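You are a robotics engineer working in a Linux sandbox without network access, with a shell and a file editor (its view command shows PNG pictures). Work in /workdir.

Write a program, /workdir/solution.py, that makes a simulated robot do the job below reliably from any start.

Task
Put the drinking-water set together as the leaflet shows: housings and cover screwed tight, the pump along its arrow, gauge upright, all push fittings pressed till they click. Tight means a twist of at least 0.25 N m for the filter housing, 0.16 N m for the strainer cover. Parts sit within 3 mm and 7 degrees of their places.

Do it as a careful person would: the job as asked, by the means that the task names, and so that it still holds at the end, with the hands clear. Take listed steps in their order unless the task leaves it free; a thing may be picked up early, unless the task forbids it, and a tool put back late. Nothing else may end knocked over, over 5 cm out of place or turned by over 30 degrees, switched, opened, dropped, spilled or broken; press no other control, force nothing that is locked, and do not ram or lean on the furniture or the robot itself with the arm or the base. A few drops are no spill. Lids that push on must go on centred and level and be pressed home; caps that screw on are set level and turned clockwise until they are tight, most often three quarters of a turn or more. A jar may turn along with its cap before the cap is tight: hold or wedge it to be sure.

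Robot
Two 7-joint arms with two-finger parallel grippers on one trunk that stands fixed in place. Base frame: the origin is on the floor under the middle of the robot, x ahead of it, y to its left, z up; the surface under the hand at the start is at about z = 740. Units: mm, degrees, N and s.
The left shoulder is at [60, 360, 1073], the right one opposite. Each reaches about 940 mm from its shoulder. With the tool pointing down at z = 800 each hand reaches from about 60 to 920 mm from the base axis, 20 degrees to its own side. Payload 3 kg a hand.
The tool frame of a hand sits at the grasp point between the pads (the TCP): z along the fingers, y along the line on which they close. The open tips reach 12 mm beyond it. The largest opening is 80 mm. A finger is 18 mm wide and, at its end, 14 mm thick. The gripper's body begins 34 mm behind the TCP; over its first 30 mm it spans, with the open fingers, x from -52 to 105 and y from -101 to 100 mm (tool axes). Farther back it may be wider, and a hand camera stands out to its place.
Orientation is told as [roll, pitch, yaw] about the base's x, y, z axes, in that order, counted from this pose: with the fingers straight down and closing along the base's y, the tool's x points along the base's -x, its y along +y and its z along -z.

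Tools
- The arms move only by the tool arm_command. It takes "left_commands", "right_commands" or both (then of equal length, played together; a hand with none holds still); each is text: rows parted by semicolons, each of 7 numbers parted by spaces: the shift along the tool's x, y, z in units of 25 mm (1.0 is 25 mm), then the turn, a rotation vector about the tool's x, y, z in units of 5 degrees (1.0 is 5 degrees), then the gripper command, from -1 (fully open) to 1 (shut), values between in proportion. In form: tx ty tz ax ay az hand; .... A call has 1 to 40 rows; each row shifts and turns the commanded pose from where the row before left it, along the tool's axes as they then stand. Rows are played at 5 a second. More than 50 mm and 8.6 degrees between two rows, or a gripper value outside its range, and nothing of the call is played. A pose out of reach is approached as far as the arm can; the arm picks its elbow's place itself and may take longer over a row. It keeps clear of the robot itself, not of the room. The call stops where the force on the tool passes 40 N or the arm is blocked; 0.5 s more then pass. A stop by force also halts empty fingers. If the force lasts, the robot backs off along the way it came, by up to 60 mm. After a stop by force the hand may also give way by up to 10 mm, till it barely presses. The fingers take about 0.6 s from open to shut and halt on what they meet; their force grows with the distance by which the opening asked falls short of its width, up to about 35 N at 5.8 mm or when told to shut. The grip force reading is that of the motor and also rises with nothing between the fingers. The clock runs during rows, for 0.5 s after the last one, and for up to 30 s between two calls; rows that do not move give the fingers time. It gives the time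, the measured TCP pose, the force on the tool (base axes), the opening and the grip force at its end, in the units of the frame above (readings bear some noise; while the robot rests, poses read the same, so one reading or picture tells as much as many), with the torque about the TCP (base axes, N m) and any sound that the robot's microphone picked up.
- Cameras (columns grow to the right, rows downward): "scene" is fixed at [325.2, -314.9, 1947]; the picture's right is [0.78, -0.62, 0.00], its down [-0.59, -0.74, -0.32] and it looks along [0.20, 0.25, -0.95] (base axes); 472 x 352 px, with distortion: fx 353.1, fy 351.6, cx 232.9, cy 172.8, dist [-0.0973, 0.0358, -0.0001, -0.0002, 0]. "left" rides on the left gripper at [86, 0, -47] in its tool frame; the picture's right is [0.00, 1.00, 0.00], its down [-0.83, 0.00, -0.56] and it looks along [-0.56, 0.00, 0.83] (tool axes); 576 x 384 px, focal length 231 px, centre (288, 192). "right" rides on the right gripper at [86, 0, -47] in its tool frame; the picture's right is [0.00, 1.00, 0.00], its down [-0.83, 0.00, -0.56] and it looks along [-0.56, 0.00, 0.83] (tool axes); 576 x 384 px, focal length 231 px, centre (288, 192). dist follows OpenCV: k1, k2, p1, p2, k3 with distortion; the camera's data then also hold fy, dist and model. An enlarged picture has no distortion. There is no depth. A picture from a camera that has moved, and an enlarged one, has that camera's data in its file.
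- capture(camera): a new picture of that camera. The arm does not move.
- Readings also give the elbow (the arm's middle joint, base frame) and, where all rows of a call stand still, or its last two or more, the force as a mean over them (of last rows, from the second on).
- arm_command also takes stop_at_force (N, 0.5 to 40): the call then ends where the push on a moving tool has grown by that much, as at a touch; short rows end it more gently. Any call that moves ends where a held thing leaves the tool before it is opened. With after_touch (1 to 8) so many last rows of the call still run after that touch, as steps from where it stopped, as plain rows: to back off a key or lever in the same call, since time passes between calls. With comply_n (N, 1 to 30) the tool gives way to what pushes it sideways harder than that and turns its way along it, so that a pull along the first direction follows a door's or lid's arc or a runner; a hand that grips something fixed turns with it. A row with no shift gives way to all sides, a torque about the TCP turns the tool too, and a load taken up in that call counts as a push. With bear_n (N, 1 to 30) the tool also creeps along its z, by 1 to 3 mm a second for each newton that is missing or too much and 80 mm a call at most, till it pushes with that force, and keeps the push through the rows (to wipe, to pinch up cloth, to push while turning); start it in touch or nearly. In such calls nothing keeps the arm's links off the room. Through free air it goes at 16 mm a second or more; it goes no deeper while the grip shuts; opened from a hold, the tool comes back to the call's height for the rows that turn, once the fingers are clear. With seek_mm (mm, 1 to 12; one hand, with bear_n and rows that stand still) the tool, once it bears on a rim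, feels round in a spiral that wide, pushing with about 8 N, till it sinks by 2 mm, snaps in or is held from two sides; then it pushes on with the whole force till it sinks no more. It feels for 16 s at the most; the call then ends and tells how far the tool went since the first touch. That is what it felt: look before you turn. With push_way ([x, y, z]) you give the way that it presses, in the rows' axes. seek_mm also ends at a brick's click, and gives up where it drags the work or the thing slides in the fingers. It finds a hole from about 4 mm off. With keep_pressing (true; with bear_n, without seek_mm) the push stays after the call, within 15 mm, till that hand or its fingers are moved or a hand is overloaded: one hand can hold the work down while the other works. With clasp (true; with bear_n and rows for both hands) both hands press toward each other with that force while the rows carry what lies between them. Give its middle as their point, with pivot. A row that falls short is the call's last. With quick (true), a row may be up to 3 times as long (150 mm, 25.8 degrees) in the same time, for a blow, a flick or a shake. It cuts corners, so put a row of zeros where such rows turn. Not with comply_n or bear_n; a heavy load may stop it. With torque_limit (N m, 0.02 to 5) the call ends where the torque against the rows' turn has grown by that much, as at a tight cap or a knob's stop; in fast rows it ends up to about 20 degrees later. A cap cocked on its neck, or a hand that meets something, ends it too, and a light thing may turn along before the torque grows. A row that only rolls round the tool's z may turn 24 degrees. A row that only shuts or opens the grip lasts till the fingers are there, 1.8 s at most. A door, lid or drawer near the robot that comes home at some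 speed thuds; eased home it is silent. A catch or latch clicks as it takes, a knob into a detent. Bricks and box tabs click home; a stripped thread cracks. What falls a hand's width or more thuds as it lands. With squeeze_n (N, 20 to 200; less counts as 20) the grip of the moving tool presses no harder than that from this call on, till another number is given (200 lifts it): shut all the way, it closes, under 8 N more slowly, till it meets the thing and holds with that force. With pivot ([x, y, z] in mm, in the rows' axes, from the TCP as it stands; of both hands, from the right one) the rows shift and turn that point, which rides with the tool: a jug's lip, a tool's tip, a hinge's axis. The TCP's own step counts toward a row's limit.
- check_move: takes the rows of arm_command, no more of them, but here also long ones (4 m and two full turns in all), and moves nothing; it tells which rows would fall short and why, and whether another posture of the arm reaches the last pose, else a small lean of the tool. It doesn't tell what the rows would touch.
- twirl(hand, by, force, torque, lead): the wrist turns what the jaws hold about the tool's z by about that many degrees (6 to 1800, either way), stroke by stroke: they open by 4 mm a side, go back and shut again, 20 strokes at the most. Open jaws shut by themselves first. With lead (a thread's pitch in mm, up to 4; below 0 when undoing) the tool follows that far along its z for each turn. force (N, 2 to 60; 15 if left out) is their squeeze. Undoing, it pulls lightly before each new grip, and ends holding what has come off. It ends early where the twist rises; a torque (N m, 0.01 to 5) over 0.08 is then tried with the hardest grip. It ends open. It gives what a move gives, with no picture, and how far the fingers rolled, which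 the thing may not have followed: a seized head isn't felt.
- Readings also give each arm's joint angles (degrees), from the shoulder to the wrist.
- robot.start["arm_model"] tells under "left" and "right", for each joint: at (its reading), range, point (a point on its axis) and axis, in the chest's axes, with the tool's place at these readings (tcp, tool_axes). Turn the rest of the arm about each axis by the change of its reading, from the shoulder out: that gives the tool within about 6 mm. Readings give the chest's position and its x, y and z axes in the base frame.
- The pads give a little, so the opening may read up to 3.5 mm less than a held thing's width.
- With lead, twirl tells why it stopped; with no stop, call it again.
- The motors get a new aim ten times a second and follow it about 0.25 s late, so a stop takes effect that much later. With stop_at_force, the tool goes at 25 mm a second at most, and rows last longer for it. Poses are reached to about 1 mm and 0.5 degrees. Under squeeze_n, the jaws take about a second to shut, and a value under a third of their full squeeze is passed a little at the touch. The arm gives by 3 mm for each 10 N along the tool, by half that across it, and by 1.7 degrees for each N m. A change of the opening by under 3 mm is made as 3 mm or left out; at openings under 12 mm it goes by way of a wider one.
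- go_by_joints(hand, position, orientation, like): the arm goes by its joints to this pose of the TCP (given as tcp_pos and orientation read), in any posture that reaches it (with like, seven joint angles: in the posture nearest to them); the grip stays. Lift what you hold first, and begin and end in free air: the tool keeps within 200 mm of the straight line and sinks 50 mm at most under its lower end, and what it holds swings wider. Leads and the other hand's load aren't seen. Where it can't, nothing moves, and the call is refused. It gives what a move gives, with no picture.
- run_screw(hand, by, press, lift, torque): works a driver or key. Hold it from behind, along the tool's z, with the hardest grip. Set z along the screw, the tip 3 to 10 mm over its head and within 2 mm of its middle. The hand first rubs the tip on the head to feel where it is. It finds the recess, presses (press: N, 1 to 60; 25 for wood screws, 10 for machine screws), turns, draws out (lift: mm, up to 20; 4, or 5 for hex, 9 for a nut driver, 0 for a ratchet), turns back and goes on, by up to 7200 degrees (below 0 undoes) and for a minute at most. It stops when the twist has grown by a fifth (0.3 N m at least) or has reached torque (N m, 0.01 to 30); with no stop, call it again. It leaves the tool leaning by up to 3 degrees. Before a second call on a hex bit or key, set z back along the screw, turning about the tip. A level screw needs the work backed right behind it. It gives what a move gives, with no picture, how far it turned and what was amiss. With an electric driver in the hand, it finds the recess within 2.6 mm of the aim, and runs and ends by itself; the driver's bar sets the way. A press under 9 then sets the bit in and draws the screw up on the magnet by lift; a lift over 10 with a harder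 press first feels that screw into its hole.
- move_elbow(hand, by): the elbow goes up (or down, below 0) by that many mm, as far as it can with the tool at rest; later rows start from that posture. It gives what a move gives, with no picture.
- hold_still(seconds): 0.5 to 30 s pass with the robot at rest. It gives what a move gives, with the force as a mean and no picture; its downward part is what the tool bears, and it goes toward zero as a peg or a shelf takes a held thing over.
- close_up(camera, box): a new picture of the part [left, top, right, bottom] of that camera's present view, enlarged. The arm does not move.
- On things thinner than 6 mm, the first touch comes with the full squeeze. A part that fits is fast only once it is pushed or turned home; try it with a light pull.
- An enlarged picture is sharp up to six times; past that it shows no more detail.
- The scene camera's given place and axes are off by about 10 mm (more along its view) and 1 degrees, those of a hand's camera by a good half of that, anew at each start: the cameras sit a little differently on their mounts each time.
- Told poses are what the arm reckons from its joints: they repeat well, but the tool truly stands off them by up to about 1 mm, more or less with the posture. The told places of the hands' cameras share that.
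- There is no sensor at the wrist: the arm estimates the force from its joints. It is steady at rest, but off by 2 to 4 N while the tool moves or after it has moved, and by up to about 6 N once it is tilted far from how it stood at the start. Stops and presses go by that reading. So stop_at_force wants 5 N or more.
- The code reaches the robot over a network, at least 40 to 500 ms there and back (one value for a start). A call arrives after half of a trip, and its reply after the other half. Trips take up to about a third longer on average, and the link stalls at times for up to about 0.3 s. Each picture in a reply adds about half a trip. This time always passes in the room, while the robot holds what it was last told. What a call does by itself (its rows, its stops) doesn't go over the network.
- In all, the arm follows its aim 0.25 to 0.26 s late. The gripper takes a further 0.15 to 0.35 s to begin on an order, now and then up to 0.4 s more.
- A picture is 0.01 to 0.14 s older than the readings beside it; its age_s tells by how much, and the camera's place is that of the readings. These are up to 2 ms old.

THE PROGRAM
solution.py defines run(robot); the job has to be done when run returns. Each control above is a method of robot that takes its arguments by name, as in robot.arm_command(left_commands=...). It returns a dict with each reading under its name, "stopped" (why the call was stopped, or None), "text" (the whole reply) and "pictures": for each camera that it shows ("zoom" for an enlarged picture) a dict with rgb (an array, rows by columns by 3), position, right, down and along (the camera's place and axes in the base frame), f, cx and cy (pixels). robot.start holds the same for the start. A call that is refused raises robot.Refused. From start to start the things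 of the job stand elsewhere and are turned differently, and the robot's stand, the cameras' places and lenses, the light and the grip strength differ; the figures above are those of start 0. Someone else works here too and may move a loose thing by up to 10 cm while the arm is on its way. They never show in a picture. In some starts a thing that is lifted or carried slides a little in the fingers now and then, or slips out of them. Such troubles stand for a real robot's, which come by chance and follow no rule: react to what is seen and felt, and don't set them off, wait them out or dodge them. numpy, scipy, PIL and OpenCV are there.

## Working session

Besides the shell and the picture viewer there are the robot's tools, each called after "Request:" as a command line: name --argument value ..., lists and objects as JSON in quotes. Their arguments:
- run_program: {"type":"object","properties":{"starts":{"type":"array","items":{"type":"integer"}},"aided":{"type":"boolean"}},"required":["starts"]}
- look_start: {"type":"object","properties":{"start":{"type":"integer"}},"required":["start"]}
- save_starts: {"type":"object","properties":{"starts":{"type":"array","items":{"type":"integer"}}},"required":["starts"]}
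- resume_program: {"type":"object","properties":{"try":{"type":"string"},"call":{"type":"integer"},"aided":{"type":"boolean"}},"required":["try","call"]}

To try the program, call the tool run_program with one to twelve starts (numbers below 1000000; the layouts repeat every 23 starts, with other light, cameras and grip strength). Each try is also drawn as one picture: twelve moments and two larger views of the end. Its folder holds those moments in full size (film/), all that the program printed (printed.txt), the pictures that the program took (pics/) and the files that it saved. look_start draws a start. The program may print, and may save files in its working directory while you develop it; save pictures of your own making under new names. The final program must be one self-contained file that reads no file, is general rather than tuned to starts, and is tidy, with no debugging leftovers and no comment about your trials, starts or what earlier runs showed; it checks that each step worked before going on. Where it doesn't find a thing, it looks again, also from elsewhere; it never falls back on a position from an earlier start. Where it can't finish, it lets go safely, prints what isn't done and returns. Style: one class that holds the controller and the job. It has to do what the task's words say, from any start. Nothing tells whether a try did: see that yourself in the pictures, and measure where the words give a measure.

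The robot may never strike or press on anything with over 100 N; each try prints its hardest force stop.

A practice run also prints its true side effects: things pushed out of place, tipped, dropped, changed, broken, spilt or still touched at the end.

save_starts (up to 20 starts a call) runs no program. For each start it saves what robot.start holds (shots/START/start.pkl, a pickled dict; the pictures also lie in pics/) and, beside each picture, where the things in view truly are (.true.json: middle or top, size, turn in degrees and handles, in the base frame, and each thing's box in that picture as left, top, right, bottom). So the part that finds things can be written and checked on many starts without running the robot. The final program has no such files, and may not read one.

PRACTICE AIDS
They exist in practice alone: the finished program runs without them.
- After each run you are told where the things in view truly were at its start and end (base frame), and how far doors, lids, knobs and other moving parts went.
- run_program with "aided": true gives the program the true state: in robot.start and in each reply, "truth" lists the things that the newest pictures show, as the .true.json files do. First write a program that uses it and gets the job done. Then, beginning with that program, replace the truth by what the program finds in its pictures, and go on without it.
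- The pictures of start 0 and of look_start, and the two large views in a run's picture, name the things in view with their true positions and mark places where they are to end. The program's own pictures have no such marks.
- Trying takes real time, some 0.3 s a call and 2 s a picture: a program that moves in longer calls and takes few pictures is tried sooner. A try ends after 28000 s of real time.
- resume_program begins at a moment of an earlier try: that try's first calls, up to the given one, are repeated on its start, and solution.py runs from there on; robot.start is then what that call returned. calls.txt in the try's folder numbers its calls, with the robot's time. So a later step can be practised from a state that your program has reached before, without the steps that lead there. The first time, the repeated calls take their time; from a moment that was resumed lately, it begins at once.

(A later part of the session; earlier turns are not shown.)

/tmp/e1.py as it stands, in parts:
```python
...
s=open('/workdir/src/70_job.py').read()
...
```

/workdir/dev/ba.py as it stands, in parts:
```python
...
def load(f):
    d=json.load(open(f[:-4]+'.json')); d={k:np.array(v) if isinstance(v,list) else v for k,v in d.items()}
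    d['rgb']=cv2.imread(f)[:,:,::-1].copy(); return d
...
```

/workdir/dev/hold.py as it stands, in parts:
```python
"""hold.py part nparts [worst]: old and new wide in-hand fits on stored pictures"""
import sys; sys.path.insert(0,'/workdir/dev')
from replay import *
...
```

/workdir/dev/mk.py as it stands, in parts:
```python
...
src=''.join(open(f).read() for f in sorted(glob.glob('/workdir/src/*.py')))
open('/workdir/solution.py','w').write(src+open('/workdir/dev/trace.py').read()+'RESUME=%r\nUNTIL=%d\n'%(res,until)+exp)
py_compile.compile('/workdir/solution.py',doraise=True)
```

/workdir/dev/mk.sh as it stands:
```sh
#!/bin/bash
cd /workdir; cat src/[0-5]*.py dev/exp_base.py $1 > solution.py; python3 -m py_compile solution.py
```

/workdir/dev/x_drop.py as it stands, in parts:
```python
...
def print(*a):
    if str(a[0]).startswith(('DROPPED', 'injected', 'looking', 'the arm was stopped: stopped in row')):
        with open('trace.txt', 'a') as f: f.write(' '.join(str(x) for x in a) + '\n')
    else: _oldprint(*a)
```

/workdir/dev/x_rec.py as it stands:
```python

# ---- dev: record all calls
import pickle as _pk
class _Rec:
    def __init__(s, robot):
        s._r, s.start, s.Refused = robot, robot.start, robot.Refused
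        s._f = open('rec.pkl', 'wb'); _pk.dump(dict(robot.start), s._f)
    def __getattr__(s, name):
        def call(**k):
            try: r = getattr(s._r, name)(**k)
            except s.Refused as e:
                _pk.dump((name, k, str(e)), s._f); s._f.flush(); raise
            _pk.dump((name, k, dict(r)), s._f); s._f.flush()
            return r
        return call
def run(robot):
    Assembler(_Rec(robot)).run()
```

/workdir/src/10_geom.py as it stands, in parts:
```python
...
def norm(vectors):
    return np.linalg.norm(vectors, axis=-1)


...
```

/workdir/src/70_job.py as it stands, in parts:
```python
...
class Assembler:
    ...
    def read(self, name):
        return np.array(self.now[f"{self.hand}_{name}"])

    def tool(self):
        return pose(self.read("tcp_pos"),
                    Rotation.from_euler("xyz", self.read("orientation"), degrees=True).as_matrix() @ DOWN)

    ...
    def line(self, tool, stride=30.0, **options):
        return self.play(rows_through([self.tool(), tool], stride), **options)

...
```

```bash
cd /workdir; find runs/081* -name rec.pkl | xargs ls -la; cat > dev/stops.py <<'E'
import pickle,sys,glob,numpy as np
def recs(d):
    f=open(glob.glob('/workdir/runs/%s/**/rec.pkl'%d,recursive=True)[0],'rb'); out=[]
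    while True:
        try: out.append(pickle.load(f))
        except EOFError: return out
if __name__=='__main__':
  for d in sys.argv[1:]:
    R=recs(d)
    for i,(n,k,r) in enumerate(R[1:],1):
        if isinstance(r,dict) and 'passed its limit' in str(r.get('stopped')):
            for j in range(i-3,i+3):
                n,k,r=R[j]
                if not isinstance(r,dict): continue
                h=k.get('hand') or k.get('camera') or ('left' if 'left_commands' in k else 'right')
                print(d,j,n,{a:(b if not isinstance(b,str) else (b[:60],b.count(';')+1)) for a,b in k.items() if a not in('like',)},r.get(h+'_tcp_pos'),r.get(h+'_force'),r.get(h+'_grip_width'),str(r.get('stopped'))[:150])
E
python3 dev/stops.py 081_start162 081_start164
```

```text
-rw-r--r-- 1 agent agent 57162823 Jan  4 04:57 runs/081_start162/rec.pkl
-rw-r--r-- 1 agent agent 64796810 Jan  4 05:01 runs/081_start164/rec.pkl
-rw-r--r-- 1 agent agent 55847664 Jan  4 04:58 runs/081_start179/rec.pkl
081_start162 60 arm_command {'right_commands': ('-0.0140 -0.0017 0.4025 0.0222 0.0104 -0.0181 -0.1750; -0.014', 2)} [712.0, -187.6, 816.1] [-1.4, 1.0, 0.7] 47.0 None
081_start162 61 arm_command {'right_commands': ('-0.0182 0.0739 0.4628 -0.0559 -0.0393 0.0638 -0.1750', 1)} [710.8, -186.3, 804.3] [0.1, -0.4, 0.4] 47.0 None
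081_start162 62 arm_command {'right_commands': ('0.0005 0.0001 0.0793 0.0020 0.0017 -0.0030 -0.1750; 0.0005 0', 12), 'stop_at_force': 9} [710.5, -186.7, 781.2] [-1.4, 0.8, 3.9] 47.0 None
081_start162 63 arm_command {'right_commands': ('0.0000 0.0000 0.0000 0.0000 0.0000 0.0000 -0.3500; 0.0000 0.', 2)} [710.3, -186.9, 781.3] [-1.1, 2.1, 0.8] 53.9 stopped in row 1 (right hand): the force on the tool passed its limit at 40 N (the readings are from after the stop); the commanded pose is now the me
081_start162 64 arm_command {'right_commands': ('-0.0036 0.0005 -0.3415 0.0007 0.0001 -0.0094 -0.3500; -0.003', 6)} [711.6, -184.8, 831.8] [-0.6, 0.6, -0.9] 54.0 None
081_start162 65 close_up {'camera': ('right', 1), 'box': [165, 116, 401, 274]} None None None None
081_start164 266 arm_command {'left_commands': ('0.0354 -0.0018 0.0362 -0.0335 0.0143 -0.0091 1.0000', 1)} [711.8, -62.6, 878.2] [-1.3, -2.0, -0.7] 54.6 None
081_start164 267 arm_command {'left_commands': ('-0.0169 -0.0176 0.0026 0.0000 0.0142 0.0057 1.0000', 1)} [711.7, -62.7, 877.8] [-0.8, -1.6, -0.1] 54.6 None
081_start164 268 arm_command {'left_commands': ('-0.0247 -0.0134 -0.0121 0.0197 -0.0853 -0.0398 1.0000', 1)} [710.4, -62.9, 879.0] [0.4, -0.3, -1.4] 54.6 None
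081_start164 269 arm_command {'left_commands': ('0.0525 -0.0003 0.0577 0.0000 0.0000 0.0000 1.0000; 0.0525 -0', 9), 'stop_at_force': 7} [712.0, -62.1, 866.4] [-0.6, -0.9, 0.5] 54.6 stopped in row 9 (left hand): the force on the tool passed its limit at 55 N (the readings are from after the stop); the commanded pose is now the mea
081_start164 270 arm_command {'left_commands': ('0.0000 0.0000 0.0000 0.0000 0.0000 0.0000 -0.6250; 0.0000 0.', 2)} [712.0, -62.2, 866.4] [-1.3, -1.0, 0.3] 64.6 None
081_start164 271 arm_command {'left_commands': ('0.0723 -0.0004 0.0765 0.0000 0.0000 0.0000 -0.6250; 0.0723 -', 2), 'stop_at_force': 9} [711.8, -62.0, 861.2] [-1.2, -0.3, 0.5] 64.6 None
```

```bash
cd /workdir; for f in $(find runs/0[678]* -name trace.txt | sort); do awk -v f=$(echo $f | cut -d/ -f2) '/^ *> (mount|tuck|screw|press|bring|shove|seek|set_down|pluck)/{last=$2; if($2=="mount") m=$5" "$6} /passed its limit/{s=$0; sub(/^ */,"",s); sub(/heard.*limit at/,"",s); print f, m, last, substr(s,1,170)}' $f; done
```

```text
062_start40 0 seal tuck . arm_command {} c=69 t=136.1 tcp [ 711.1 -236.   783.4] F [ 1.3 -0.7 -1. ] w 47.0  40 N (
063_start44 10 strainer screw . arm_command {} c=596 t=1209.0 tcp [614.6  87.9 817.1] F [ 1.5  0.9 -3. ] w 60.8  61 N (
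063_start44 10 strainer screw . arm_command {} c=597 t=1210.5 tcp [615.7  88.  817. ] F [ 5.7  2.5 -4. ] w 58.4  99 N (
063_start44 10 strainer screw stopped: the arm was stopped: stopped in row 2 (left hand): the force on the tool passed its limit at 99 N (the readings are from after the stop); the commanded pose is n
063_start44 10 strainer screw . arm_command {} c=598 t=1211.7 tcp [613.   87.7 817.2] F [ 4.3  1.3 -7.4] w 64.0  62 N (
063_start44 10 strainer screw the hand stays where it is: the arm was stopped: stopped in row 2 (left hand): the force on the tool passed its limit at 62 N (the readings are from after the stop); the 
070_start47 1 seal tuck . arm_command {'bear_n': 16} c=122 t=214.4 tcp [710.3 -12.3 781.8] F [-0.3  0.3  2.5] w 46.7  40 N (
070_start48 7 filter screw . twirl {'by': 140.0, 'force': 15, 'torque': 0.5, 'lead': 3.0} c=346 t=619.1 tcp [711.9 -49.6 857.8] F [2.  0.8 0.1] w 56.0  40 N (
073_start2 0 seal tuck . arm_command {'stop_at_force': 9} c=278 t=475.2 tcp [ 713.1 -138.3  785.8] F [ 0.4 -1.4  0.2] w 47.0  40 N (
074_start12 13 link press . arm_command {'bear_n': 16, 'push_way': [-0.0, -0.0, 1.0000000000000002]} c=1182 t=2247.9 tcp [625.8 -78.  845.1] F [0.  1.9 5.1] w 9.9  78 N (
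074_start12 13 link press . arm_command {} c=1185 t=2253.0 tcp [662.4 -83.9 917. ] F [ 2.2  3.8 -0.9] w 6.7  1340 N
074_start9 12 link press . arm_command {'bear_n': 16, 'push_way': [-0.003490651415223733, 0.0034906301489807767, 0.9999878153526975]} c=952 t=1727.5 tcp [624.6  33.  839.9] F [1.5 0.2 0.5] w 10.1
075_start80 1 seal tuck . arm_command {} c=93 t=152.4 tcp [711.9 -12.5 781.5] F [ 1.4 -1.1  1.5] w 53.8  40 N (
076_start111 14 blue bring . arm_command {'squeeze_n': 200} c=827 t=1490.9 tcp [ 665.9 -448.6  757.1] F [15.6 -3.  -2.1] w 17.2  52 N (
078_start133 12 link press . arm_command {'stop_at_force': 6} c=602 t=1430.1 tcp [626.8   5.  856.8] F [ 0.3  0.5 -1.3] w 0.0  40 N (
079_start135 2 seal tuck . arm_command {} c=166 t=277.5 tcp [713.4  -1.2 781. ] F [ 1.2  0.6 -0.4] w 53.8  40 N (
079_start135 11 pump press . arm_command {'stop_at_force': 20} c=635 t=1261.8 tcp [624.6  -0.1 810.3] F [-1.  -0.7  0.9] w 1.0  40 N (
079_start160 6 filter bring . arm_command {'stop_at_force': 7} c=259 t=404.5 tcp [761.2 -63.3 863.8] F [ 2.8 -0.3 -0.4] w 54.6  62 N (
080_start174 2 seal tuck . arm_command {} c=151 t=279.0 tcp [713.2 -49.3 781. ] F [-0.6 -0.8  1. ] w 53.8  40 N (
080_start177 2 seal tuck . arm_command {} c=119 t=212.5 tcp [714.  -50.1 781.8] F [-0.1  0.   0.6] w 54.0  40 N (
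080_start183 10 strainer screw . twirl {'by': 60.0, 'force': 15, 'torque': 0.35, 'lead': 3.0} c=571 t=1094.5 tcp [675.8 -12.7 814.3] F [-0.6  0.4  2.1] w 39.3  40 N (
```

```bash
cd /workdir; cat > dev/play.py <<'E'
"""play.py SRCDIR rundir.. : replays recorded replies against the code and compares the calls"""
import sys,glob,numpy as np,time
sys.path.insert(0,'/workdir/dev')
from stops import recs
class Diverged(BaseException): pass
def same(a,b):
    if isinstance(a,str) and a[:1] in '-0123456789':
        a,b=(np.array(x.replace(';',' ').split(),float) for x in (a,b)); return a.shape==b.shape and np.allclose(a,b,atol=2e-3)
    if isinstance(a,str): return a==b
    return np.allclose(a,b,atol=2e-2)
class Fake:
    class Refused(Exception): pass
    def __init__(s,R): s.R,s.start,s.i=R,R[0],0
    def __getattr__(s,name):
        def call(**k):
            s.i+=1
            if s.i>=len(s.R): raise Diverged('more calls')
            n,k0,r=s.R[s.i]
            if n!=name or set(k)!=set(k0) or not all(same(k[x],k0[x]) for x in k): raise Diverged('%d: %s %s\n vs %s %s'%(s.i,name,str(k)[:300],n,str(k0)[:300]))
            if isinstance(r,str): raise s.Refused(r)
            return r
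        return call
def code(d,extra=''):
    g={}; src=''.join(open(f).read() for f in sorted(glob.glob(d+'/*.py'))) if not d.endswith('.py') else open(d).read()
    exec(compile(src+extra,'solution','exec'),g); return g
if __name__=='__main__':
    for d in sys.argv[2:]:
        x=glob.glob('/workdir/dev/extra_%s.py'%d[:3])
        g=code(sys.argv[1],open(x[0]).read() if x else ''); out=[]; g['print']=lambda *a: out.append(' '.join(map(str,a)))
        r=Fake(recs(d)); t=time.time()
        try: g['run'](r); print(d,'same' if r.i==len(r.R)-1 else 'SHORT',r.i,out[-1],'%.0fs'%(time.time()-t))
        except Diverged as e: print(d,'DIVERGED',e,out[-1:])
E
cat > /tmp/st.py <<'E'
import sys; sys.path.insert(0,'/workdir/dev')
from play import *
import pickle
g=code('/workdir/dev/src_080'); A=g['Assembler']; L=[]; g['print']=lambda *a:0
def settle(s,tool):
    e=[]
    def err(): 
        t=s.tool(); e.append(np.r_[(t-tool)[:3,3],g['turn_of'](t[:3,:3]@tool[:3,:3].T)])
    err()
    for _ in range(3):
        if g['is_near'](tool,s.tool(),0.5,0.35): break
        r=s.line(tool); err()
        if r: break
    L.append((sys._getframe(1).f_code.co_name,np.array(e)))
A.settle=settle
d=sys.argv[1]; r=Fake(recs(d))
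try: g['run'](r)
except Diverged as e: print(e)
print(r.i,len(r.R)); pickle.dump(L,open('/tmp/st_%s.pkl'%d,'wb'))
E
export OMP_NUM_THREADS=1; (python3 /tmp/st.py 081_start162; python3 /tmp/st.py 081_start179) & time python3 /tmp/st.py 081_start164; wait
```

```text
804 805
975 976
837 838
real	2m15.424s
user	2m7.410s
sys	0m6.152s
```

```bash
cd /workdir; cat > /tmp/st2.py <<'E'
import pickle,glob,numpy as np
np.set_printoptions(precision=2,suppress=True,linewidth=200)
L=sum((pickle.load(open(f,'rb')) for f in glob.glob('/tmp/st_081*.pkl')),[])
print(len(L),np.bincount([len(e) for n,e in L]))
for n in set(n for n,e in L):
    f=np.array([np.hypot(*e[-1,:2]) for m,e in L if m==n]); print(n,len(f),np.percentile(f,[50,75,90,97,100]))
for i in range(1,4):
    E=np.array([e[i] for n,e in L if len(e)>i]); P=np.array([e[i-1] for n,e in L if len(e)>i]); k=np.linalg.norm(P[:,:3],axis=1)<3
    print(i,len(E),'pos',np.percentile(np.linalg.norm(E[:,:3],axis=1),[25,50,75,90,100]),'ang',np.percentile(np.linalg.norm(E[:,3:],axis=1),[25,50,75,90,100]),'corr',[(E[k,j]*P[k,j]).sum()/(P[k,j]**2).sum() for j in range(3)] and np.array([(E[k,j]*P[k,j]).sum()/(P[k,j]**2).sum() for j in range(6)]))
for n,e in [x for x in L if np.hypot(*x[1][-1,:2])>1.1][:8]: print(n); print(e)
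E
python3 /tmp/st2.py
```

```text
330 [  0  44  42  25 219]
take 126 [0.38 0.61 0.8  0.97 1.29]
press 18 [0.62 0.91 1.07 1.11 1.12]
lower 73 [0.48 0.66 0.93 1.09 1.35]
wind 110 [0.39 0.58 0.79 0.96 1.19]
tuck 3 [0.46 0.84 1.07 1.18 1.23]
1 286 pos [0.52 0.7  0.93 1.13 1.84] ang [0.22 0.31 0.39 0.47 0.62] corr [-0.12 -0.21 -0.2  -0.05 -0.16 -0.03]
2 244 pos [0.57 0.76 0.96 1.18 1.55] ang [0.2  0.31 0.4  0.49 0.67] corr [-0.43 -0.52 -0.47 -0.4  -0.27 -0.31]
3 219 pos [0.55 0.7  0.94 1.13 1.68] ang [0.22 0.31 0.41 0.5  0.68] corr [-0.45 -0.47 -0.54 -0.29 -0.38 -0.41]
lower
[[ 0.56  0.07 -0.84 -0.09 -0.02 -0.21]
 [ 0.26 -0.23  0.16  0.31  0.29  0.25]
 [-0.04 -0.33 -0.14 -0.18 -0.06 -0.31]
 [-0.94  0.97 -0.34 -0.18 -0.07  0.29]]
wind
[[-0.44  0.5  -1.08  0.03  0.01 -0.19]
 [ 0.46 -0.5   0.22  0.03  0.01 -0.19]
 [ 0.46 -0.5   0.22  0.03  0.01  0.31]
 [-0.44  1.1  -0.18 -0.41 -0.24 -0.19]]
press
[[-0.49 -0.08  3.73  0.02 -0.02 -0.08]
 [ 0.31  0.62  0.13  0.02 -0.02 -0.08]
 [-0.49 -1.18 -0.27  0.02 -0.02 -0.08]
 [ 0.61  0.92  0.53  0.05 -0.12 -0.08]]
take
[[ 0.11  0.28  0.82  0.08 -0.07  0.22]
 [ 0.11 -0.12 -0.18  0.27  0.33 -0.33]
 [-0.49  0.58 -0.58 -0.5  -0.07  0.06]
 [ 0.41 -1.22  0.42  0.37  0.03 -0.01]]
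lower
[[-0.16  0.93 -0.83 -0.09  0.2  -0.11]
 [ 0.24 -0.67 -0.43 -0.09  0.3  -0.21]
 [-0.06  0.63  0.07 -0.19  0.3   0.26]
 [ 0.54 -0.97  0.37  0.   -0.4  -0.18]]
press
[[-0.22 -0.5   3.79 -0.18 -0.29  0.03]
 [ 0.18 -0.6   0.69  0.13  0.1   0.03]
 [-1.12 -0.1  -0.21  0.13  0.1   0.03]
 [ 1.08  0.3  -0.11 -0.16 -0.39  0.03]]
tuck
[[ 1.59 -0.13 12.78  0.04 -0.02 -0.09]
 [-0.71 -0.43  0.08  0.04 -0.02 -0.09]
 [-0.11  0.57 -0.22  0.04 -0.02 -0.09]
 [-0.01 -1.23 -0.32  0.04 -0.02  0.41]]
```

```bash
cd /workdir; (echo "_N=[0]"; cat dev/x_drop.py; echo "DROPS={'ring':(0.5,1,'plate'),'gauge':(1,1,'table'),'mesh':(1,1,'plate'),'blue':(1,1,'plate'),'black':(0.6,1,'table')}"; echo "SALT=5") > dev/extra_082.py; cat dev/src_080/*.py dev/extra_082.py dev/x_rec.py > solution.py; python3 -m py_compile solution.py
```

```text
(no output)
```

Request:
run_program --starts '[2,22,6]'

```text
start 2: the program ran to its end; ended at 3017 s after 1678 calls; force stops 0; side effects: none; picture: runs/082_start2/film.png
truly, at the start (base frame, mm): seal ring middle [632.0, 368.0, 750.0], turned -84.0 degrees; white cartridge middle [418.0, 268.0, 775.0], turned -25.0 degrees; seal ring middle [721.0, 377.0, 750.0], turned -84.0 degrees; black cartridge middle [513.0, 27.0, 775.0], turned -31.0 degrees; seal ring middle [811.0, 386.0, 750.0], turned -84.0 degrees; orange cartridge middle [547.0, 213.0, 775.0], turned 63.0 degrees; strainer mesh middle [542.0, 97.0, 757.0], turned -147.0 degrees; filter housing middle [819.0, -36.0, 768.0], turned -147.0 degrees; filter housing middle [829.0, -244.0, 768.0], turned 55.0 degrees; filter housing middle [788.0, 212.0, 768.0], turned 46.0 degrees; strainer cover middle [785.0, 67.0, 760.0], turned -3.0 degrees; water pump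 middle [453.0, -173.0, 765.0], turned -152.0 degrees; link pipe middle [852.0, -377.0, 748.0], turned -113.0 degrees; blue hose tail middle [544.0, -225.0, 749.0], turned -48.0 degrees; link pipe middle [741.0, -389.0, 748.0], turned 137.0 degrees; green hose tail middle [426.0, -305.0, 749.0], turned 40.0 degrees
truly, at the end (base frame, mm): seal ring middle [712.0, -138.0, 766.0], turned 72.0 degrees; white cartridge middle [713.0, 37.0, 819.0], turned -115.0 degrees; seal ring middle [712.0, 37.0, 766.0], turned -143.0 degrees; black cartridge middle [712.0, -51.0, 819.0], turned -123.0 degrees; seal ring middle [707.0, 108.0, 766.0], turned -90.0 degrees; orange cartridge middle [711.0, -138.0, 819.0], turned -45.0 degrees; strainer mesh middle [625.0, 86.0, 795.0], turned -71.0 degrees; filter housing middle [712.0, 38.0, 821.0], turned 61.0 degrees; filter housing middle [712.0, -50.0, 821.0], turned -58.0 degrees; filter housing middle [712.0, -138.0, 821.0], turned -167.0 degrees; strainer cover middle [625.0, 87.0, 792.0], turned 108.0 degrees; water pump middle [625.0, -50.0, 789.0], turned -90.0 degrees; link pipe middle [625.0, 5.0, 820.0], turned 90.0 degrees; blue hose tail middle [712.0, 102.0, 794.0], turned 152.0 degrees; link pipe middle [625.0, -106.0, 820.0], turned 90.0 degrees; green hose tail middle [712.0, -202.0, 794.0], turned -165.0 degrees
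seal ring: in place
seal ring: in place
stopped: GAVE UP the seal ring can't be brought to its place
white cartridge: in place
black cartridge: in place
orange cartridge: in place
filter housing: in place
filter housing: in place
filter housing: in place
strainer mesh: in place
strainer cover: in place
pump: in place
link pipe: in place
link pipe: in place
blue hose tail: in place
green hose tail: in place
gauge: in place
not done: seal ring

start 22: the program ran to its end; ended at 2605 s after 1308 calls; force stops 1, the hardest at 394 N; side effects: none; picture: runs/082_start22/film.png
truly, at the start (base frame, mm): seal ring middle [569.0, 282.0, 750.0], turned -99.0 degrees; white cartridge middle [591.0, 69.0, 775.0], turned -102.0 degrees; seal ring middle [658.0, 268.0, 750.0], turned -99.0 degrees; black cartridge middle [657.0, 352.0, 775.0], turned 21.0 degrees; seal ring middle [747.0, 254.0, 750.0], turned -99.0 degrees; orange cartridge middle [535.0, -104.0, 775.0], turned -86.0 degrees; strainer mesh middle [581.0, -25.0, 757.0], turned 2.0 degrees; filter housing middle [773.0, -496.0, 768.0], turned -104.0 degrees; filter housing middle [953.0, -495.0, 768.0], turned 12.0 degrees; filter housing middle [920.0, 216.0, 768.0], turned -176.0 degrees; strainer cover middle [875.0, -72.0, 760.0], turned 7.0 degrees; water pump middle [833.0, -392.0, 765.0], turned 37.0 degrees; link pipe middle [854.0, -225.0, 748.0], turned -64.0 degrees; blue hose tail middle [416.0, -404.0, 749.0], turned 67.0 degrees; link pipe middle [617.0, -313.0, 748.0], turned -78.0 degrees; green hose tail middle [491.0, -454.0, 749.0], turned -144.0 degrees
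truly, at the end (base frame, mm): seal ring middle [762.0, -239.0, 766.0], turned 161.0 degrees; white cartridge middle [762.0, -63.0, 819.0], turned -110.0 degrees; seal ring middle [762.0, -62.0, 766.0], turned 106.0 degrees; black cartridge middle [762.0, -150.0, 819.0], turned 117.0 degrees; seal ring middle [909.0, -64.0, 742.0], turned 152.0 degrees; orange cartridge middle [762.0, -238.0, 819.0], turned -94.0 degrees; strainer mesh middle [675.0, -13.0, 795.0], turned 118.0 degrees; filter housing middle [762.0, -150.0, 822.0], turned -117.0 degrees; filter housing middle [762.0, -62.0, 821.0], turned -122.0 degrees; filter housing middle [762.0, -238.0, 821.0], turned -91.0 degrees; strainer cover middle [675.0, -13.0, 792.0], turned 129.0 degrees; water pump middle [675.0, -150.0, 789.0], turned -90.0 degrees; link pipe middle [675.0, -95.0, 820.0], turned 90.0 degrees; blue hose tail middle [762.0, 2.0, 794.0], turned -4.0 degrees; link pipe middle [675.0, -206.0, 820.0], turned 90.0 degrees; green hose tail middle [762.0, -302.0, 794.0], turned -171.0 degrees
seal ring: in place
seal ring: in place
stopped: GAVE UP there is no way to fetch the seal ring
white cartridge: in place
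black cartridge: in place
orange cartridge: in place
filter housing: in place
filter housing: in place
filter housing: in place
strainer mesh: in place
strainer cover: in place
pump: in place
link pipe: in place
link pipe: in place
blue hose tail: in place
green hose tail: in place
gauge: in place
not done: seal ring

start 6: the program ran to its end; ended at 2193 s after 1174 calls; force stops 0; side effects: none; picture: runs/082_start6/film.png
truly, at the start (base frame, mm): seal ring middle [586.0, 433.0, 750.0], turned -105.0 degrees; white cartridge middle [947.0, 375.0, 775.0], turned -104.0 degrees; seal ring middle [673.0, 409.0, 750.0], turned -105.0 degrees; black cartridge middle [550.0, 22.0, 775.0], turned -155.0 degrees; seal ring middle [760.0, 386.0, 750.0], turned -105.0 degrees; orange cartridge middle [606.0, 311.0, 775.0], turned 165.0 degrees; strainer mesh middle [758.0, 237.0, 757.0], turned 131.0 degrees; filter housing middle [875.0, 75.0, 768.0], turned -86.0 degrees; filter housing middle [804.0, -265.0, 768.0], turned 75.0 degrees; filter housing middle [835.0, 302.0, 768.0], turned 5.0 degrees; strainer cover middle [425.0, 178.0, 760.0], turned -83.0 degrees; water pump middle [456.0, -301.0, 765.0], turned 152.0 degrees; link pipe middle [496.0, -388.0, 748.0], turned -7.0 degrees; blue hose tail middle [724.0, -392.0, 749.0], turned -69.0 degrees; link pipe middle [470.0, -127.0, 748.0], turned 168.0 degrees; green hose tail middle [508.0, -52.0, 749.0], turned -29.0 degrees
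truly, at the end (base frame, mm): seal ring middle [761.0, 0.0, 766.0], turned -44.0 degrees; white cartridge middle [763.0, 88.0, 819.0], turned -59.0 degrees; seal ring middle [763.0, -88.0, 766.0], turned 69.0 degrees; black cartridge middle [762.0, 1.0, 819.0], turned 122.0 degrees; seal ring middle [762.0, 88.0, 766.0], turned -115.0 degrees; orange cartridge middle [763.0, -88.0, 819.0], turned 33.0 degrees; strainer mesh middle [675.0, 136.0, 795.0], turned -108.0 degrees; filter housing middle [762.0, -88.0, 821.0], turned -131.0 degrees; filter housing middle [762.0, 88.0, 821.0], turned -121.0 degrees; filter housing middle [762.0, 0.0, 821.0], turned -137.0 degrees; strainer cover middle [675.0, 137.0, 792.0], turned 90.0 degrees; water pump middle [675.0, 0.0, 789.0], turned -90.0 degrees; link pipe middle [675.0, 55.0, 820.0], turned 90.0 degrees; blue hose tail middle [762.0, 152.0, 794.0], turned -70.0 degrees; link pipe middle [675.0, -56.0, 820.0], turned 90.0 degrees; green hose tail middle [762.0, -152.0, 794.0], turned -176.0 degrees
seal ring: in place
seal ring: in place
the seal ring has slipped out
seal ring: in place
white cartridge: in place
black cartridge: in place
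orange cartridge: in place
filter housing: in place
filter housing: in place
filter housing: in place
strainer mesh: in place
strainer cover: in place
pump: in place
link pipe: in place
link pipe: in place
blue hose tail: in place
green hose tail: in place
gauge: in place
the set is together
```

```bash
cd /workdir; python3 dev/stops.py 082_start22; for s in 2 22 6; do cat $(find runs/082_start$s -name trace.txt) | grep -v "in place" | cut -c1-150; echo; done
```

```text
082_start22 318 arm_command {'right_commands': ('-0.0176 -0.0187 0.0358 -0.0431 -0.0176 -0.0119 -0.6866', 1)} [872.8, -44.6, 756.5] [1.9, 5.2, -1.5] 67.0 None
082_start22 319 arm_command {'right_commands': ('0.0261 -0.0031 -0.0219 0.0884 -0.0378 -0.0280 -0.6866', 1)} [873.5, -43.9, 757.3] [2.8, 4.7, -1.9] 67.0 None
082_start22 320 arm_command {'right_commands': ('0.0000 0.0000 0.0000 0.0000 0.0000 0.0000 1.0000; 0.0000 0.0', 2), 'squeeze_n': 200} [873.4, -44.3, 757.0] [3.5, 4.1, -1.6] 0.0 None
082_start22 321 arm_command {'right_commands': ('0.0000 0.0000 0.0000 0.0000 0.0000 0.0000 -0.6866; 0.0000 0.', 2)} [872.5, -42.9, 756.1] [-5.0, 0.4, 4.4] 67.3 stopped in row 1 (right hand): the force on the tool passed its limit at 394 N (the readings are from after the stop); the commanded pose is now the m
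082_start22 322 arm_command {'right_commands': ('0.3966 0.0000 -0.5768 0.0000 0.0000 0.0000 -0.6866; 0.3966 0', 2)} [873.4, -44.5, 792.2] [1.7, 3.0, -2.3] 67.0 None
082_start22 323 arm_command {'right_commands': ('0.6136 -0.0202 -0.8892 0.0000 0.0000 0.0000 -0.6866; 0.6136 ', 3)} [873.6, -44.4, 873.5] [0.6, 4.0, -0.9] 67.0 None
looking for the seal ring
looking for the seal ring
looking for the seal ring
looking for the seal ring
looking for the seal ring
DROPPED seal ring [709.27710787 102.15881257 818.53214757] c=0
injected
looking for the seal ring
the arm was stopped: stopped in row 2 (left hand): the held thing left the tool; the commanded pose is now the measured one
looking for the seal ring
the arm was stopped: stopped in row 2 (left hand): the held thing left the tool; the commanded pose is now the measured one
looking for the seal ring
the arm was stopped: stopped in row 2 (left hand): the held thing left the tool; the commanded pose is now the measured one
looking for the seal ring
the arm was stopped: stopped in row 3 (left hand): the held thing left the tool; the commanded pose is now the measured one
looking for the seal ring
the arm was stopped: stopped in row 2 (left hand): the held thing left the tool; the commanded pose is now the measured one
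looking for the seal ring
the arm was stopped: stopped in row 2 (left hand): the held thing left the tool; the commanded pose is now the measured one
looking for the seal ring
the arm was stopped: stopped in row 3 (left hand): the held thing left the tool; the commanded pose is now the measured one
looking for the seal ring
the arm was stopped: stopped in row 2 (left hand): the held thing left the tool; the commanded pose is now the measured one
looking for the seal ring
the arm was stopped: stopped in row 3 (left hand): the held thing left the tool; the commanded pose is now the measured one
looking for the seal ring
the arm was stopped: stopped in row 2 (left hand): the held thing left the tool; the commanded pose is now the measured one
looking for the seal ring
the arm was stopped: stopped in row 3 (left hand): the held thing left the tool; the commanded pose is now the measured one
looking for the seal ring
DROPPED black cartridge [565.84130289  -5.82712375 834.63724849] c=0
injected
looking for the black cartridge
the arm was stopped: stopped in row 5 (right hand): the held thing left the tool; the commanded pose is now the measured one
looking for the orange cartridge
the arm was stopped: stopped in row 6 (right hand): the held thing left the tool; the commanded pose is now the measured one
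looking for the orange cartridge
DROPPED strainer mesh [585.05011899 100.27702176 822.78399903] c=0
injected
looking for the strainer mesh
DROPPED blue hose tail [634.27106028 -62.48252622 877.54157599] c=0
injected
looking for the blue hose tail
looking for the blue hose tail
DROPPED gauge [ 683.3603495  -453.33714733  835.3381375 ] c=0
injected
looking for the gauge

DROPPED seal ring [751.02757377 -27.97602413 837.00054246] c=0
injected
looking for the seal ring
DROPPED seal ring [754.46308112 -23.71129654 838.87562206] c=0
injected
looking for the seal ring
looking for the seal ring
looking for the seal ring
looking for the seal ring
looking for the seal ring
DROPPED black cartridge [673.24155218 247.46849671 820.99938928] c=0
injected
looking for the black cartridge
DROPPED strainer mesh [690.23229676 -20.27260304 850.44460576] c=0
injected
looking for the strainer mesh
looking for the strainer mesh
DROPPED blue hose tail [655.72545202  21.13171371 857.40748976] c=0
injected
looking for the blue hose tail
DROPPED gauge [ 670.62570619 -471.94398688  827.3529877 ] c=0
injected
looking for the gauge

DROPPED seal ring [749.40311969  96.83200397 857.26297364] c=0
injected
looking for the seal ring
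looking for the seal ring
looking for the seal ring
DROPPED strainer mesh [680.05511055 144.38553459 828.11468862] c=0
injected
looking for the strainer mesh
DROPPED blue hose tail [710.85079607 141.71612137 840.53079733] c=0
injected
looking for the blue hose tail
looking for the blue hose tail
DROPPED gauge [ 847.3922801  -247.78833486  818.46379426] c=0
injected
looking for the gauge
```

```bash
cd /workdir; cat > dev/tplay.py <<'E'
"""tplay.py SRCDIR rundir maxcall: traced replay into /tmp/tp_<rundir>/"""
import sys,os; sys.path.insert(0,'/workdir/dev')
from play import *
d=sys.argv[2]; x=glob.glob('/workdir/dev/extra_%s.py'%d[:3])
os.system('rm -rf /tmp/tp_%s; mkdir -p /tmp/tp_%s'%(d,d))
g=code(sys.argv[1],open('/workdir/dev/trace.py').read()+'RESUME=""\nUNTIL=99\n'+(open(x[0]).read().replace('_N=[0]','') if x else ''))
os.chdir('/tmp/tp_'+d)
try: g['run'](Fake(recs(d)[:int(sys.argv[3])]))
except Diverged as e: print(e)
E
export OMP_NUM_THREADS=1; python3 dev/tplay.py dev/src_080 082_start22 420 & python3 dev/tplay.py dev/src_080 082_start2 520; wait; grep -v "fit pic\|^ *match" /tmp/tp_082_start22/trace.txt | sed -n '/DROPPED/,$p' | cut -c1-250 | head -80
```

```text
more calls
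stopped: GAVE UP there is no way to fetch the seal ring
more calls
DROPPED seal ring [751. -28. 837.] c=139
injected
  > seek t=257 c=141 seal ring
looking for the seal ring
    > look_round t=257 c=141 [751.6 -28.3 740. ]
    > look_round t=319 c=178 [751.6 -28.3 740. ]
  < seek False [809.4  -5.9 761.9] ax[76. -1. 65.] yaw6
  > bring t=331 c=184 seal ring left 30h>30h mode 5 cost 4.0 last True from [658.  269.1 747.5] ax[  0.   0. 100.] yaw14 to [762.3 -61.7 780. ] ax[  0.  -0. 100.] yaw30
      . arm_command {'squeeze_n': 200} c=197 t=349.0 tcp [657.9 268.7 757.1] F [ 0.8 -1.3 -0.9] w 34.3 heard None rolled None STOP None
    < take True [658.  268.2 747.4] ax[ -0.   0. 100.] yaw14 w 34.3
DROPPED seal ring [754.5 -23.7 838.9] c=204
injected
  > seek t=361 c=206 seal ring
looking for the seal ring
    > look_round t=361 c=206 [754.3 -23.5 740. ]
    > look_round t=373 c=212 [872.3 -24.7 740. ]
  < seek False [872.  -24.7 740. ] ax[  0.  -0. 100.] yaw4
  > shove t=386 c=218 seal ring right 22h open 80 by [   8.6 -199.8    0. ]
    > seek t=400 c=220 seal ring
looking for the seal ring
      > look_round t=400 c=220 [809.4  -5.9 740. ]
      > look_round t=452 c=254 [809.4  -5.9 740. ]
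    < seek False [754.6 -23.3 782.6] ax[ -2.   0. 100.] yaw21
  < shove [754.6 -23.3 782.6] ax[ -2.   0. 100.] yaw21
  > bring t=461 c=260 seal ring right 1>0 mode 22 cost 2.1 last True from [754.6 -23.3 782.6] ax[ -2.   0. 100.] yaw21 to [762.3 -61.7 780. ] ax[  0.  -0. 100.] yaw-105
      . arm_command {'squeeze_n': 200} c=267 t=479.5 tcp [754.3 -23.5 789.9] F [-0.4  1.6 -0.6] w 34.0 heard None rolled None STOP None
    < take True [754.4 -23.1 783.5] ax[ -0.  -1. 100.] yaw21 w 34.0
      < lower True off [ 0.4 -0.1 -1.7] F [ 1.4  2.5 -1.1]
    < slip_on off [ 0.1  0.3 -2.6] w 56.4
  < bring True
    > tuck t=497 c=281 
      hanging 0.43 high at 68
    < tuck True
  < fasten True [-0.6 -0.2 -0.1]
< mount True
seal ring: in place
> mount t=497 c=282 2 seal ring
  > pluck t=497 c=282 seal ring right 32h cost 10.1 w 57 open 68 at [-5.2 -2.  17. ] y [ 0.4 -0.9  0. ]
      . arm_command {'squeeze_n': 200} c=293 t=541.5 tcp [867.5 -27.2 760.5] F [1.7 3.7 0.3] w 0.0 heard None rolled None STOP the held thing left the tool; the commanded pose
    < take False [871.6 -25.7 740.1] ax[  0.  -0. 100.] yaw4 w 67.3
  < pluck [871.6 -25.7 740.1] ax[  0.  -0. 100.] yaw4
  > pluck t=544 c=295 seal ring right 32h cost 13.1 w 57 open 74 at [-3.9 -1.3 17.3] y [ 0.3 -1.  -0. ]
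      > seek t=577 c=300 seal ring
looking for the seal ring
        > look_round t=577 c=300 [871.6 -25.7 740. ]
      < seek False [878.  -39.7 740. ] ax[ -0.   0. 100.] yaw-10
    < take False [878.  -39.7 740. ] ax[ -0.   0. 100.] yaw-10 w 79.9
  < pluck [878.  -39.7 740. ] ax[ -0.   0. 100.] yaw-10
  > pluck t=591 c=307 seal ring right 35h cost 11.4 w 56 open 67 at [-3.4 -4.5 17.3] y [ 0.7 -0.7 -0. ]
      . arm_command {'squeeze_n': 200} c=320 t=637.9 tcp [873.4 -44.3 757. ] F [ 3.5  4.1 -1.6] w 0.0 heard None rolled None STOP None
      . arm_command {} c=321 t=639.2 tcp [872.5 -42.9 756.1] F [-5.   0.4  4.4] w 67.3 heard None rolled None STOP the force on the tool passed its limit at 394 N 
    < take False [877.1 -40.6 740. ] ax[ -0.  -0. 100.] yaw-10 w 67.0
  < pluck [877.1 -40.6 740. ] ax[ -0.  -0. 100.] yaw-10
  > pluck t=641 c=322 seal ring right 38h cost 10.1 w 57 open 65 at [-0.7 -0.3 16.9] y [ 0.2 -1.  -0. ]
      > seek t=673 c=327 seal ring
looking for the seal ring
        > look_round t=673 c=327 [877.1 -40.6 740. ]
      < seek False [909.4 -63.  740. ] ax[ -0.  -0. 100.] yaw10
    < take False [909.4 -63.  740. ] ax[ -0.  -0. 100.] yaw10 w 79.9
  < pluck [909.4 -63.  740. ] ax[ -0.  -0. 100.] yaw10
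  > seek t=688 c=334 seal ring
looking for the seal ring
    > look_round t=688 c=334 [909.4 -63.  740. ]
  < seek False [908.7 -62.9 740. ] ax[ -0.  -0. 100.] yaw19
stopped: GAVE UP there is no way to fetch the seal ring
> mount t=724 c=340 3 white cartridge
  > bring t=724 c=340 white cartridge right 0>0 mode 23 cost 0.4 last True from [591.5  70.2 740.5] ax[  0.  -0. 100.] yaw24 to [762.3 -61.7 785. ] ax[  0.  -0. 100.] yaw75
      . arm_command {'squeeze_n': 20} c=352 t=764.5 tcp [592.   70.1 795. ] F [0.3 2.1 1.4] w 34.0 heard None rolled None STOP None
    < take True [591.7  70.4 740.2] ax[ -0.  -1. 100.] yaw24 w 34.0
      . arm_command {'stop_at_force': 7} c=360 t=775.4 tcp [762.1 -62.2 838.8] F [0.8 0.8 1.1] w 34.0 heard None rolled None STOP the force on the tool changed by as much as was 
    < lower True off [-0.2 -0.2 -0.2] F [0.8 0.8 1.1]
  < bring True
  < fasten True [-0.5 -0.5 -1.2]
< mount True
white cartridge: in place
> mount t=779 c=364 4 black cartridge
  > bring t=779 c=364 black cartridge left 30h>30h mode 5 cost 2.5 last True from [656.7 353.5 740.9] ax[ -1.  -1. 100.] yaw8 to [ 762.2 -149.7  784.9] ax[  0.  -0. 100.] yaw-45
      . arm_command {'squeeze_n': 20} c=374 t=795.1 tcp [656.4 352.4 795.4] F [ 0.1 -0.4  0.2] w 33.0 heard None rolled None STOP None
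    < take True [657.  352.7 740.2] ax[ -1.  -0. 100.] yaw7 w 33.0
DROPPED black cartridge [673.2 247.5 821. ] c=380
```

```bash
cd /workdir; grep -v "fit pic\|^ *match\|look_round\|^looking" /tmp/tp_082_start2/trace.txt | sed -n '/< survey/,$p' | cut -c1-230 | sed -n '22,90p'
```

```text
    strainer cover [784.6  39.7 760. ] ax[  7. 100.   0.] yaw83
> bring t=46 c=32 filter housing left 25h>25h mode 21 cost 11.0 last False from [769.8 -17.1 767.5] ax[ 93. -38.   1.] yaw-22 to [510.  387.5 767.5] ax[  0. 100.   0.] yaw90
    . arm_command {'squeeze_n': 200} c=39 t=86.3 tcp [792.6 -24.5 774.3] F [-1.  -0.6  1.3] w 54.4 heard None rolled None STOP None
  < take True [769.7 -14.1 768.4] ax[ 92. -39.  -1.] yaw158 w 54.4
    . arm_command {'stop_at_force': 7} c=48 t=101.2 tcp [510.9 412.1 774.5] F [-0.3  0.3 -0.4] w 54.4 heard None rolled None STOP the force on the tool changed by as much as was 
  < lower True off [-0.  -0.2  2.1] F [-0.3  0.3 -0.4]
< bring False
> mount t=106 c=52 0 seal ring
  > bring t=106 c=52 seal ring left 15h>15h mode 3 cost 3.6 last True from [629.7 368.3 749.9] ax[  0.   0. 100.] yaw-2 to [ 711.6 -137.9  779.3] ax[  0.  -0. 100.] yaw-30
      . arm_command {'squeeze_n': 200} c=66 t=129.7 tcp [630.8 368.1 756.7] F [-0.2 -0.5  1.7] w 36.5 heard None rolled None STOP None
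    < take True [630.5 368.1 748.8] ax[  0.   0. 100.] yaw-2 w 35.5
      < lower True off [ 0.2  0.2 -3.5] F [-2.9  0.5  0.3]
    < slip_on off [-0.2 -0.1 -2.8] w 55.8
  < bring True
    > tuck t=151 c=80 
      hanging 0.52 high at 77
    < tuck True
  < fasten True [0.5 0.3 1. ]
< mount True
seal ring: in place
> mount t=151 c=81 1 seal ring
  > bring t=151 c=81 seal ring left 0>0 mode 1 cost 1.6 last True from [719.  377.2 749.5] ax[  0.   0. 100.] yaw-14 to [711.7  38.1 779.4] ax[  0.  -0. 100.] yaw135
      > seek t=158 c=84 seal ring
      < seek False [720.5 367.  748.5] ax[ -0.   0. 100.] yaw0
    < take False [720.5 367.  748.5] ax[ -0.   0. 100.] yaw0 w 79.7
  < bring False
  > bring t=168 c=90 seal ring left 0>0 mode 0 cost 1.7 last True from [809.  386.3 748.9] ax[  0.   0. 100.] yaw14 to [711.7  38.1 779.4] ax[  0.  -0. 100.] yaw-45
      > seek t=177 c=94 seal ring
      < seek False [810.1 377.4 747.4] ax[ 1. 24. 97.] yaw-151
    < take False [810.1 377.4 747.4] ax[ 1. 24. 97.] yaw-151 w 79.7
  < bring False
  > shove t=188 c=100 seal ring left 12r open 80 by [-100.   -0.    0.]
    > seek t=217 c=108 seal ring
    < seek False [713.3 374.8 747.8] ax[ -0.  -0. 100.] yaw0
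  < shove [713.3 374.8 747.8] ax[ -0.  -0. 100.] yaw0
  > bring t=223 c=113 seal ring left 0>0 mode 0 cost 2.6 last True from [713.3 374.8 747.8] ax[ -0.  -0. 100.] yaw0 to [711.7  38.1 779.4] ax[  0.  -0. 100.] yaw-45
      . arm_command {'squeeze_n': 200} c=126 t=241.6 tcp [712.6 375.1 754.8] F [-1.7  2.   0.4] w 34.6 heard None rolled None STOP None
    < take True [712.9 374.4 748.2] ax[ -0.  -0. 100.] yaw0 w 34.6
      < lower True off [ 0.6 -0.3 -3.5] F [-1.7  0.1  2.7]
    < slip_on off [ 0.6 -0.7 -0.7] w 56.3
  < bring True
    > tuck t=260 c=140 
      hanging 0.42 high at -67
    < tuck True
  < fasten True [-0.6 -0.5  0.7]
< mount True
seal ring: in place
> mount t=260 c=141 2 seal ring
  > pluck t=260 c=141 seal ring left 1 cost 3.3 w 8 open 25 at [21.8 16.6 11.9] y [-0.8 -0.6  0.2]
      > seek t=286 c=144 seal ring
      < seek False [810.2 384.4 746.7] ax[ 4. 23. 97.] yaw18
    < take False [810.2 384.4 746.7] ax[ 4. 23. 97.] yaw18 w 79.9
  < pluck [810.2 384.4 746.7] ax[ 4. 23. 97.] yaw18
  > pluck t=299 c=150 seal ring left 5h cost 3.7 w 8 open 20 at [-19.6 -20.1  11.9] y [0.7 0.7 0.3]
      . arm_command {'squeeze_n': 200} c=160 t=337.7 tcp [798.6 361.5 764. ] F [-0.7  2.   0.3] w 6.3 heard None rolled None STOP None
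    < take True [810.1 383.8 747. ] ax[ 2. 24. 97.] yaw19 w 6.3
    > set_down t=339 c=161 
      < lower True off [ 0. -0. -3.] F [-1.6  0.  -0.2]
    > seek t=356 c=173 seal ring
    < seek False [719.6 292.4 740. ] ax[ -0.   0. 100.] yaw-21
  < pluck [719.6 292.4 740. ] ax[ -0.   0. 100.] yaw-21
  > bring t=364 c=179 seal ring left 0>0 mode 8 cost 7.8 last True from [719.6 292.4 740. ] ax[ -0.   0. 100.] yaw-21 to [711.6 -49.9 779.4] ax[  0.  -0. 100.] yaw-75
      . arm_command {'squeeze_n': 200} c=190 t=379.0 tcp [718.8 292.9 754.7] F [ 0.1  0.5 -0.8] w 34.4 heard None rolled None STOP None
    < take True [719.  292.7 740.4] ax[ -0.   0. 100.] yaw-21 w 34.4
DROPPED seal ring [709.3 102.2 818.5] c=196
injected
  > seek t=389 c=198 seal ring
  < seek False [709.5 101.3 763.7] ax[ -0.  -1. 100.] yaw173
  > bring t=460 c=241 seal ring left 0>0 mode 14 cost 15.5 last True from [709.5 101.3 763.7] ax[ -0.  -1. 100.] yaw173 to [711.6 -49.9 779.4] ax[  0.  -0. 100.] yaw-75
```

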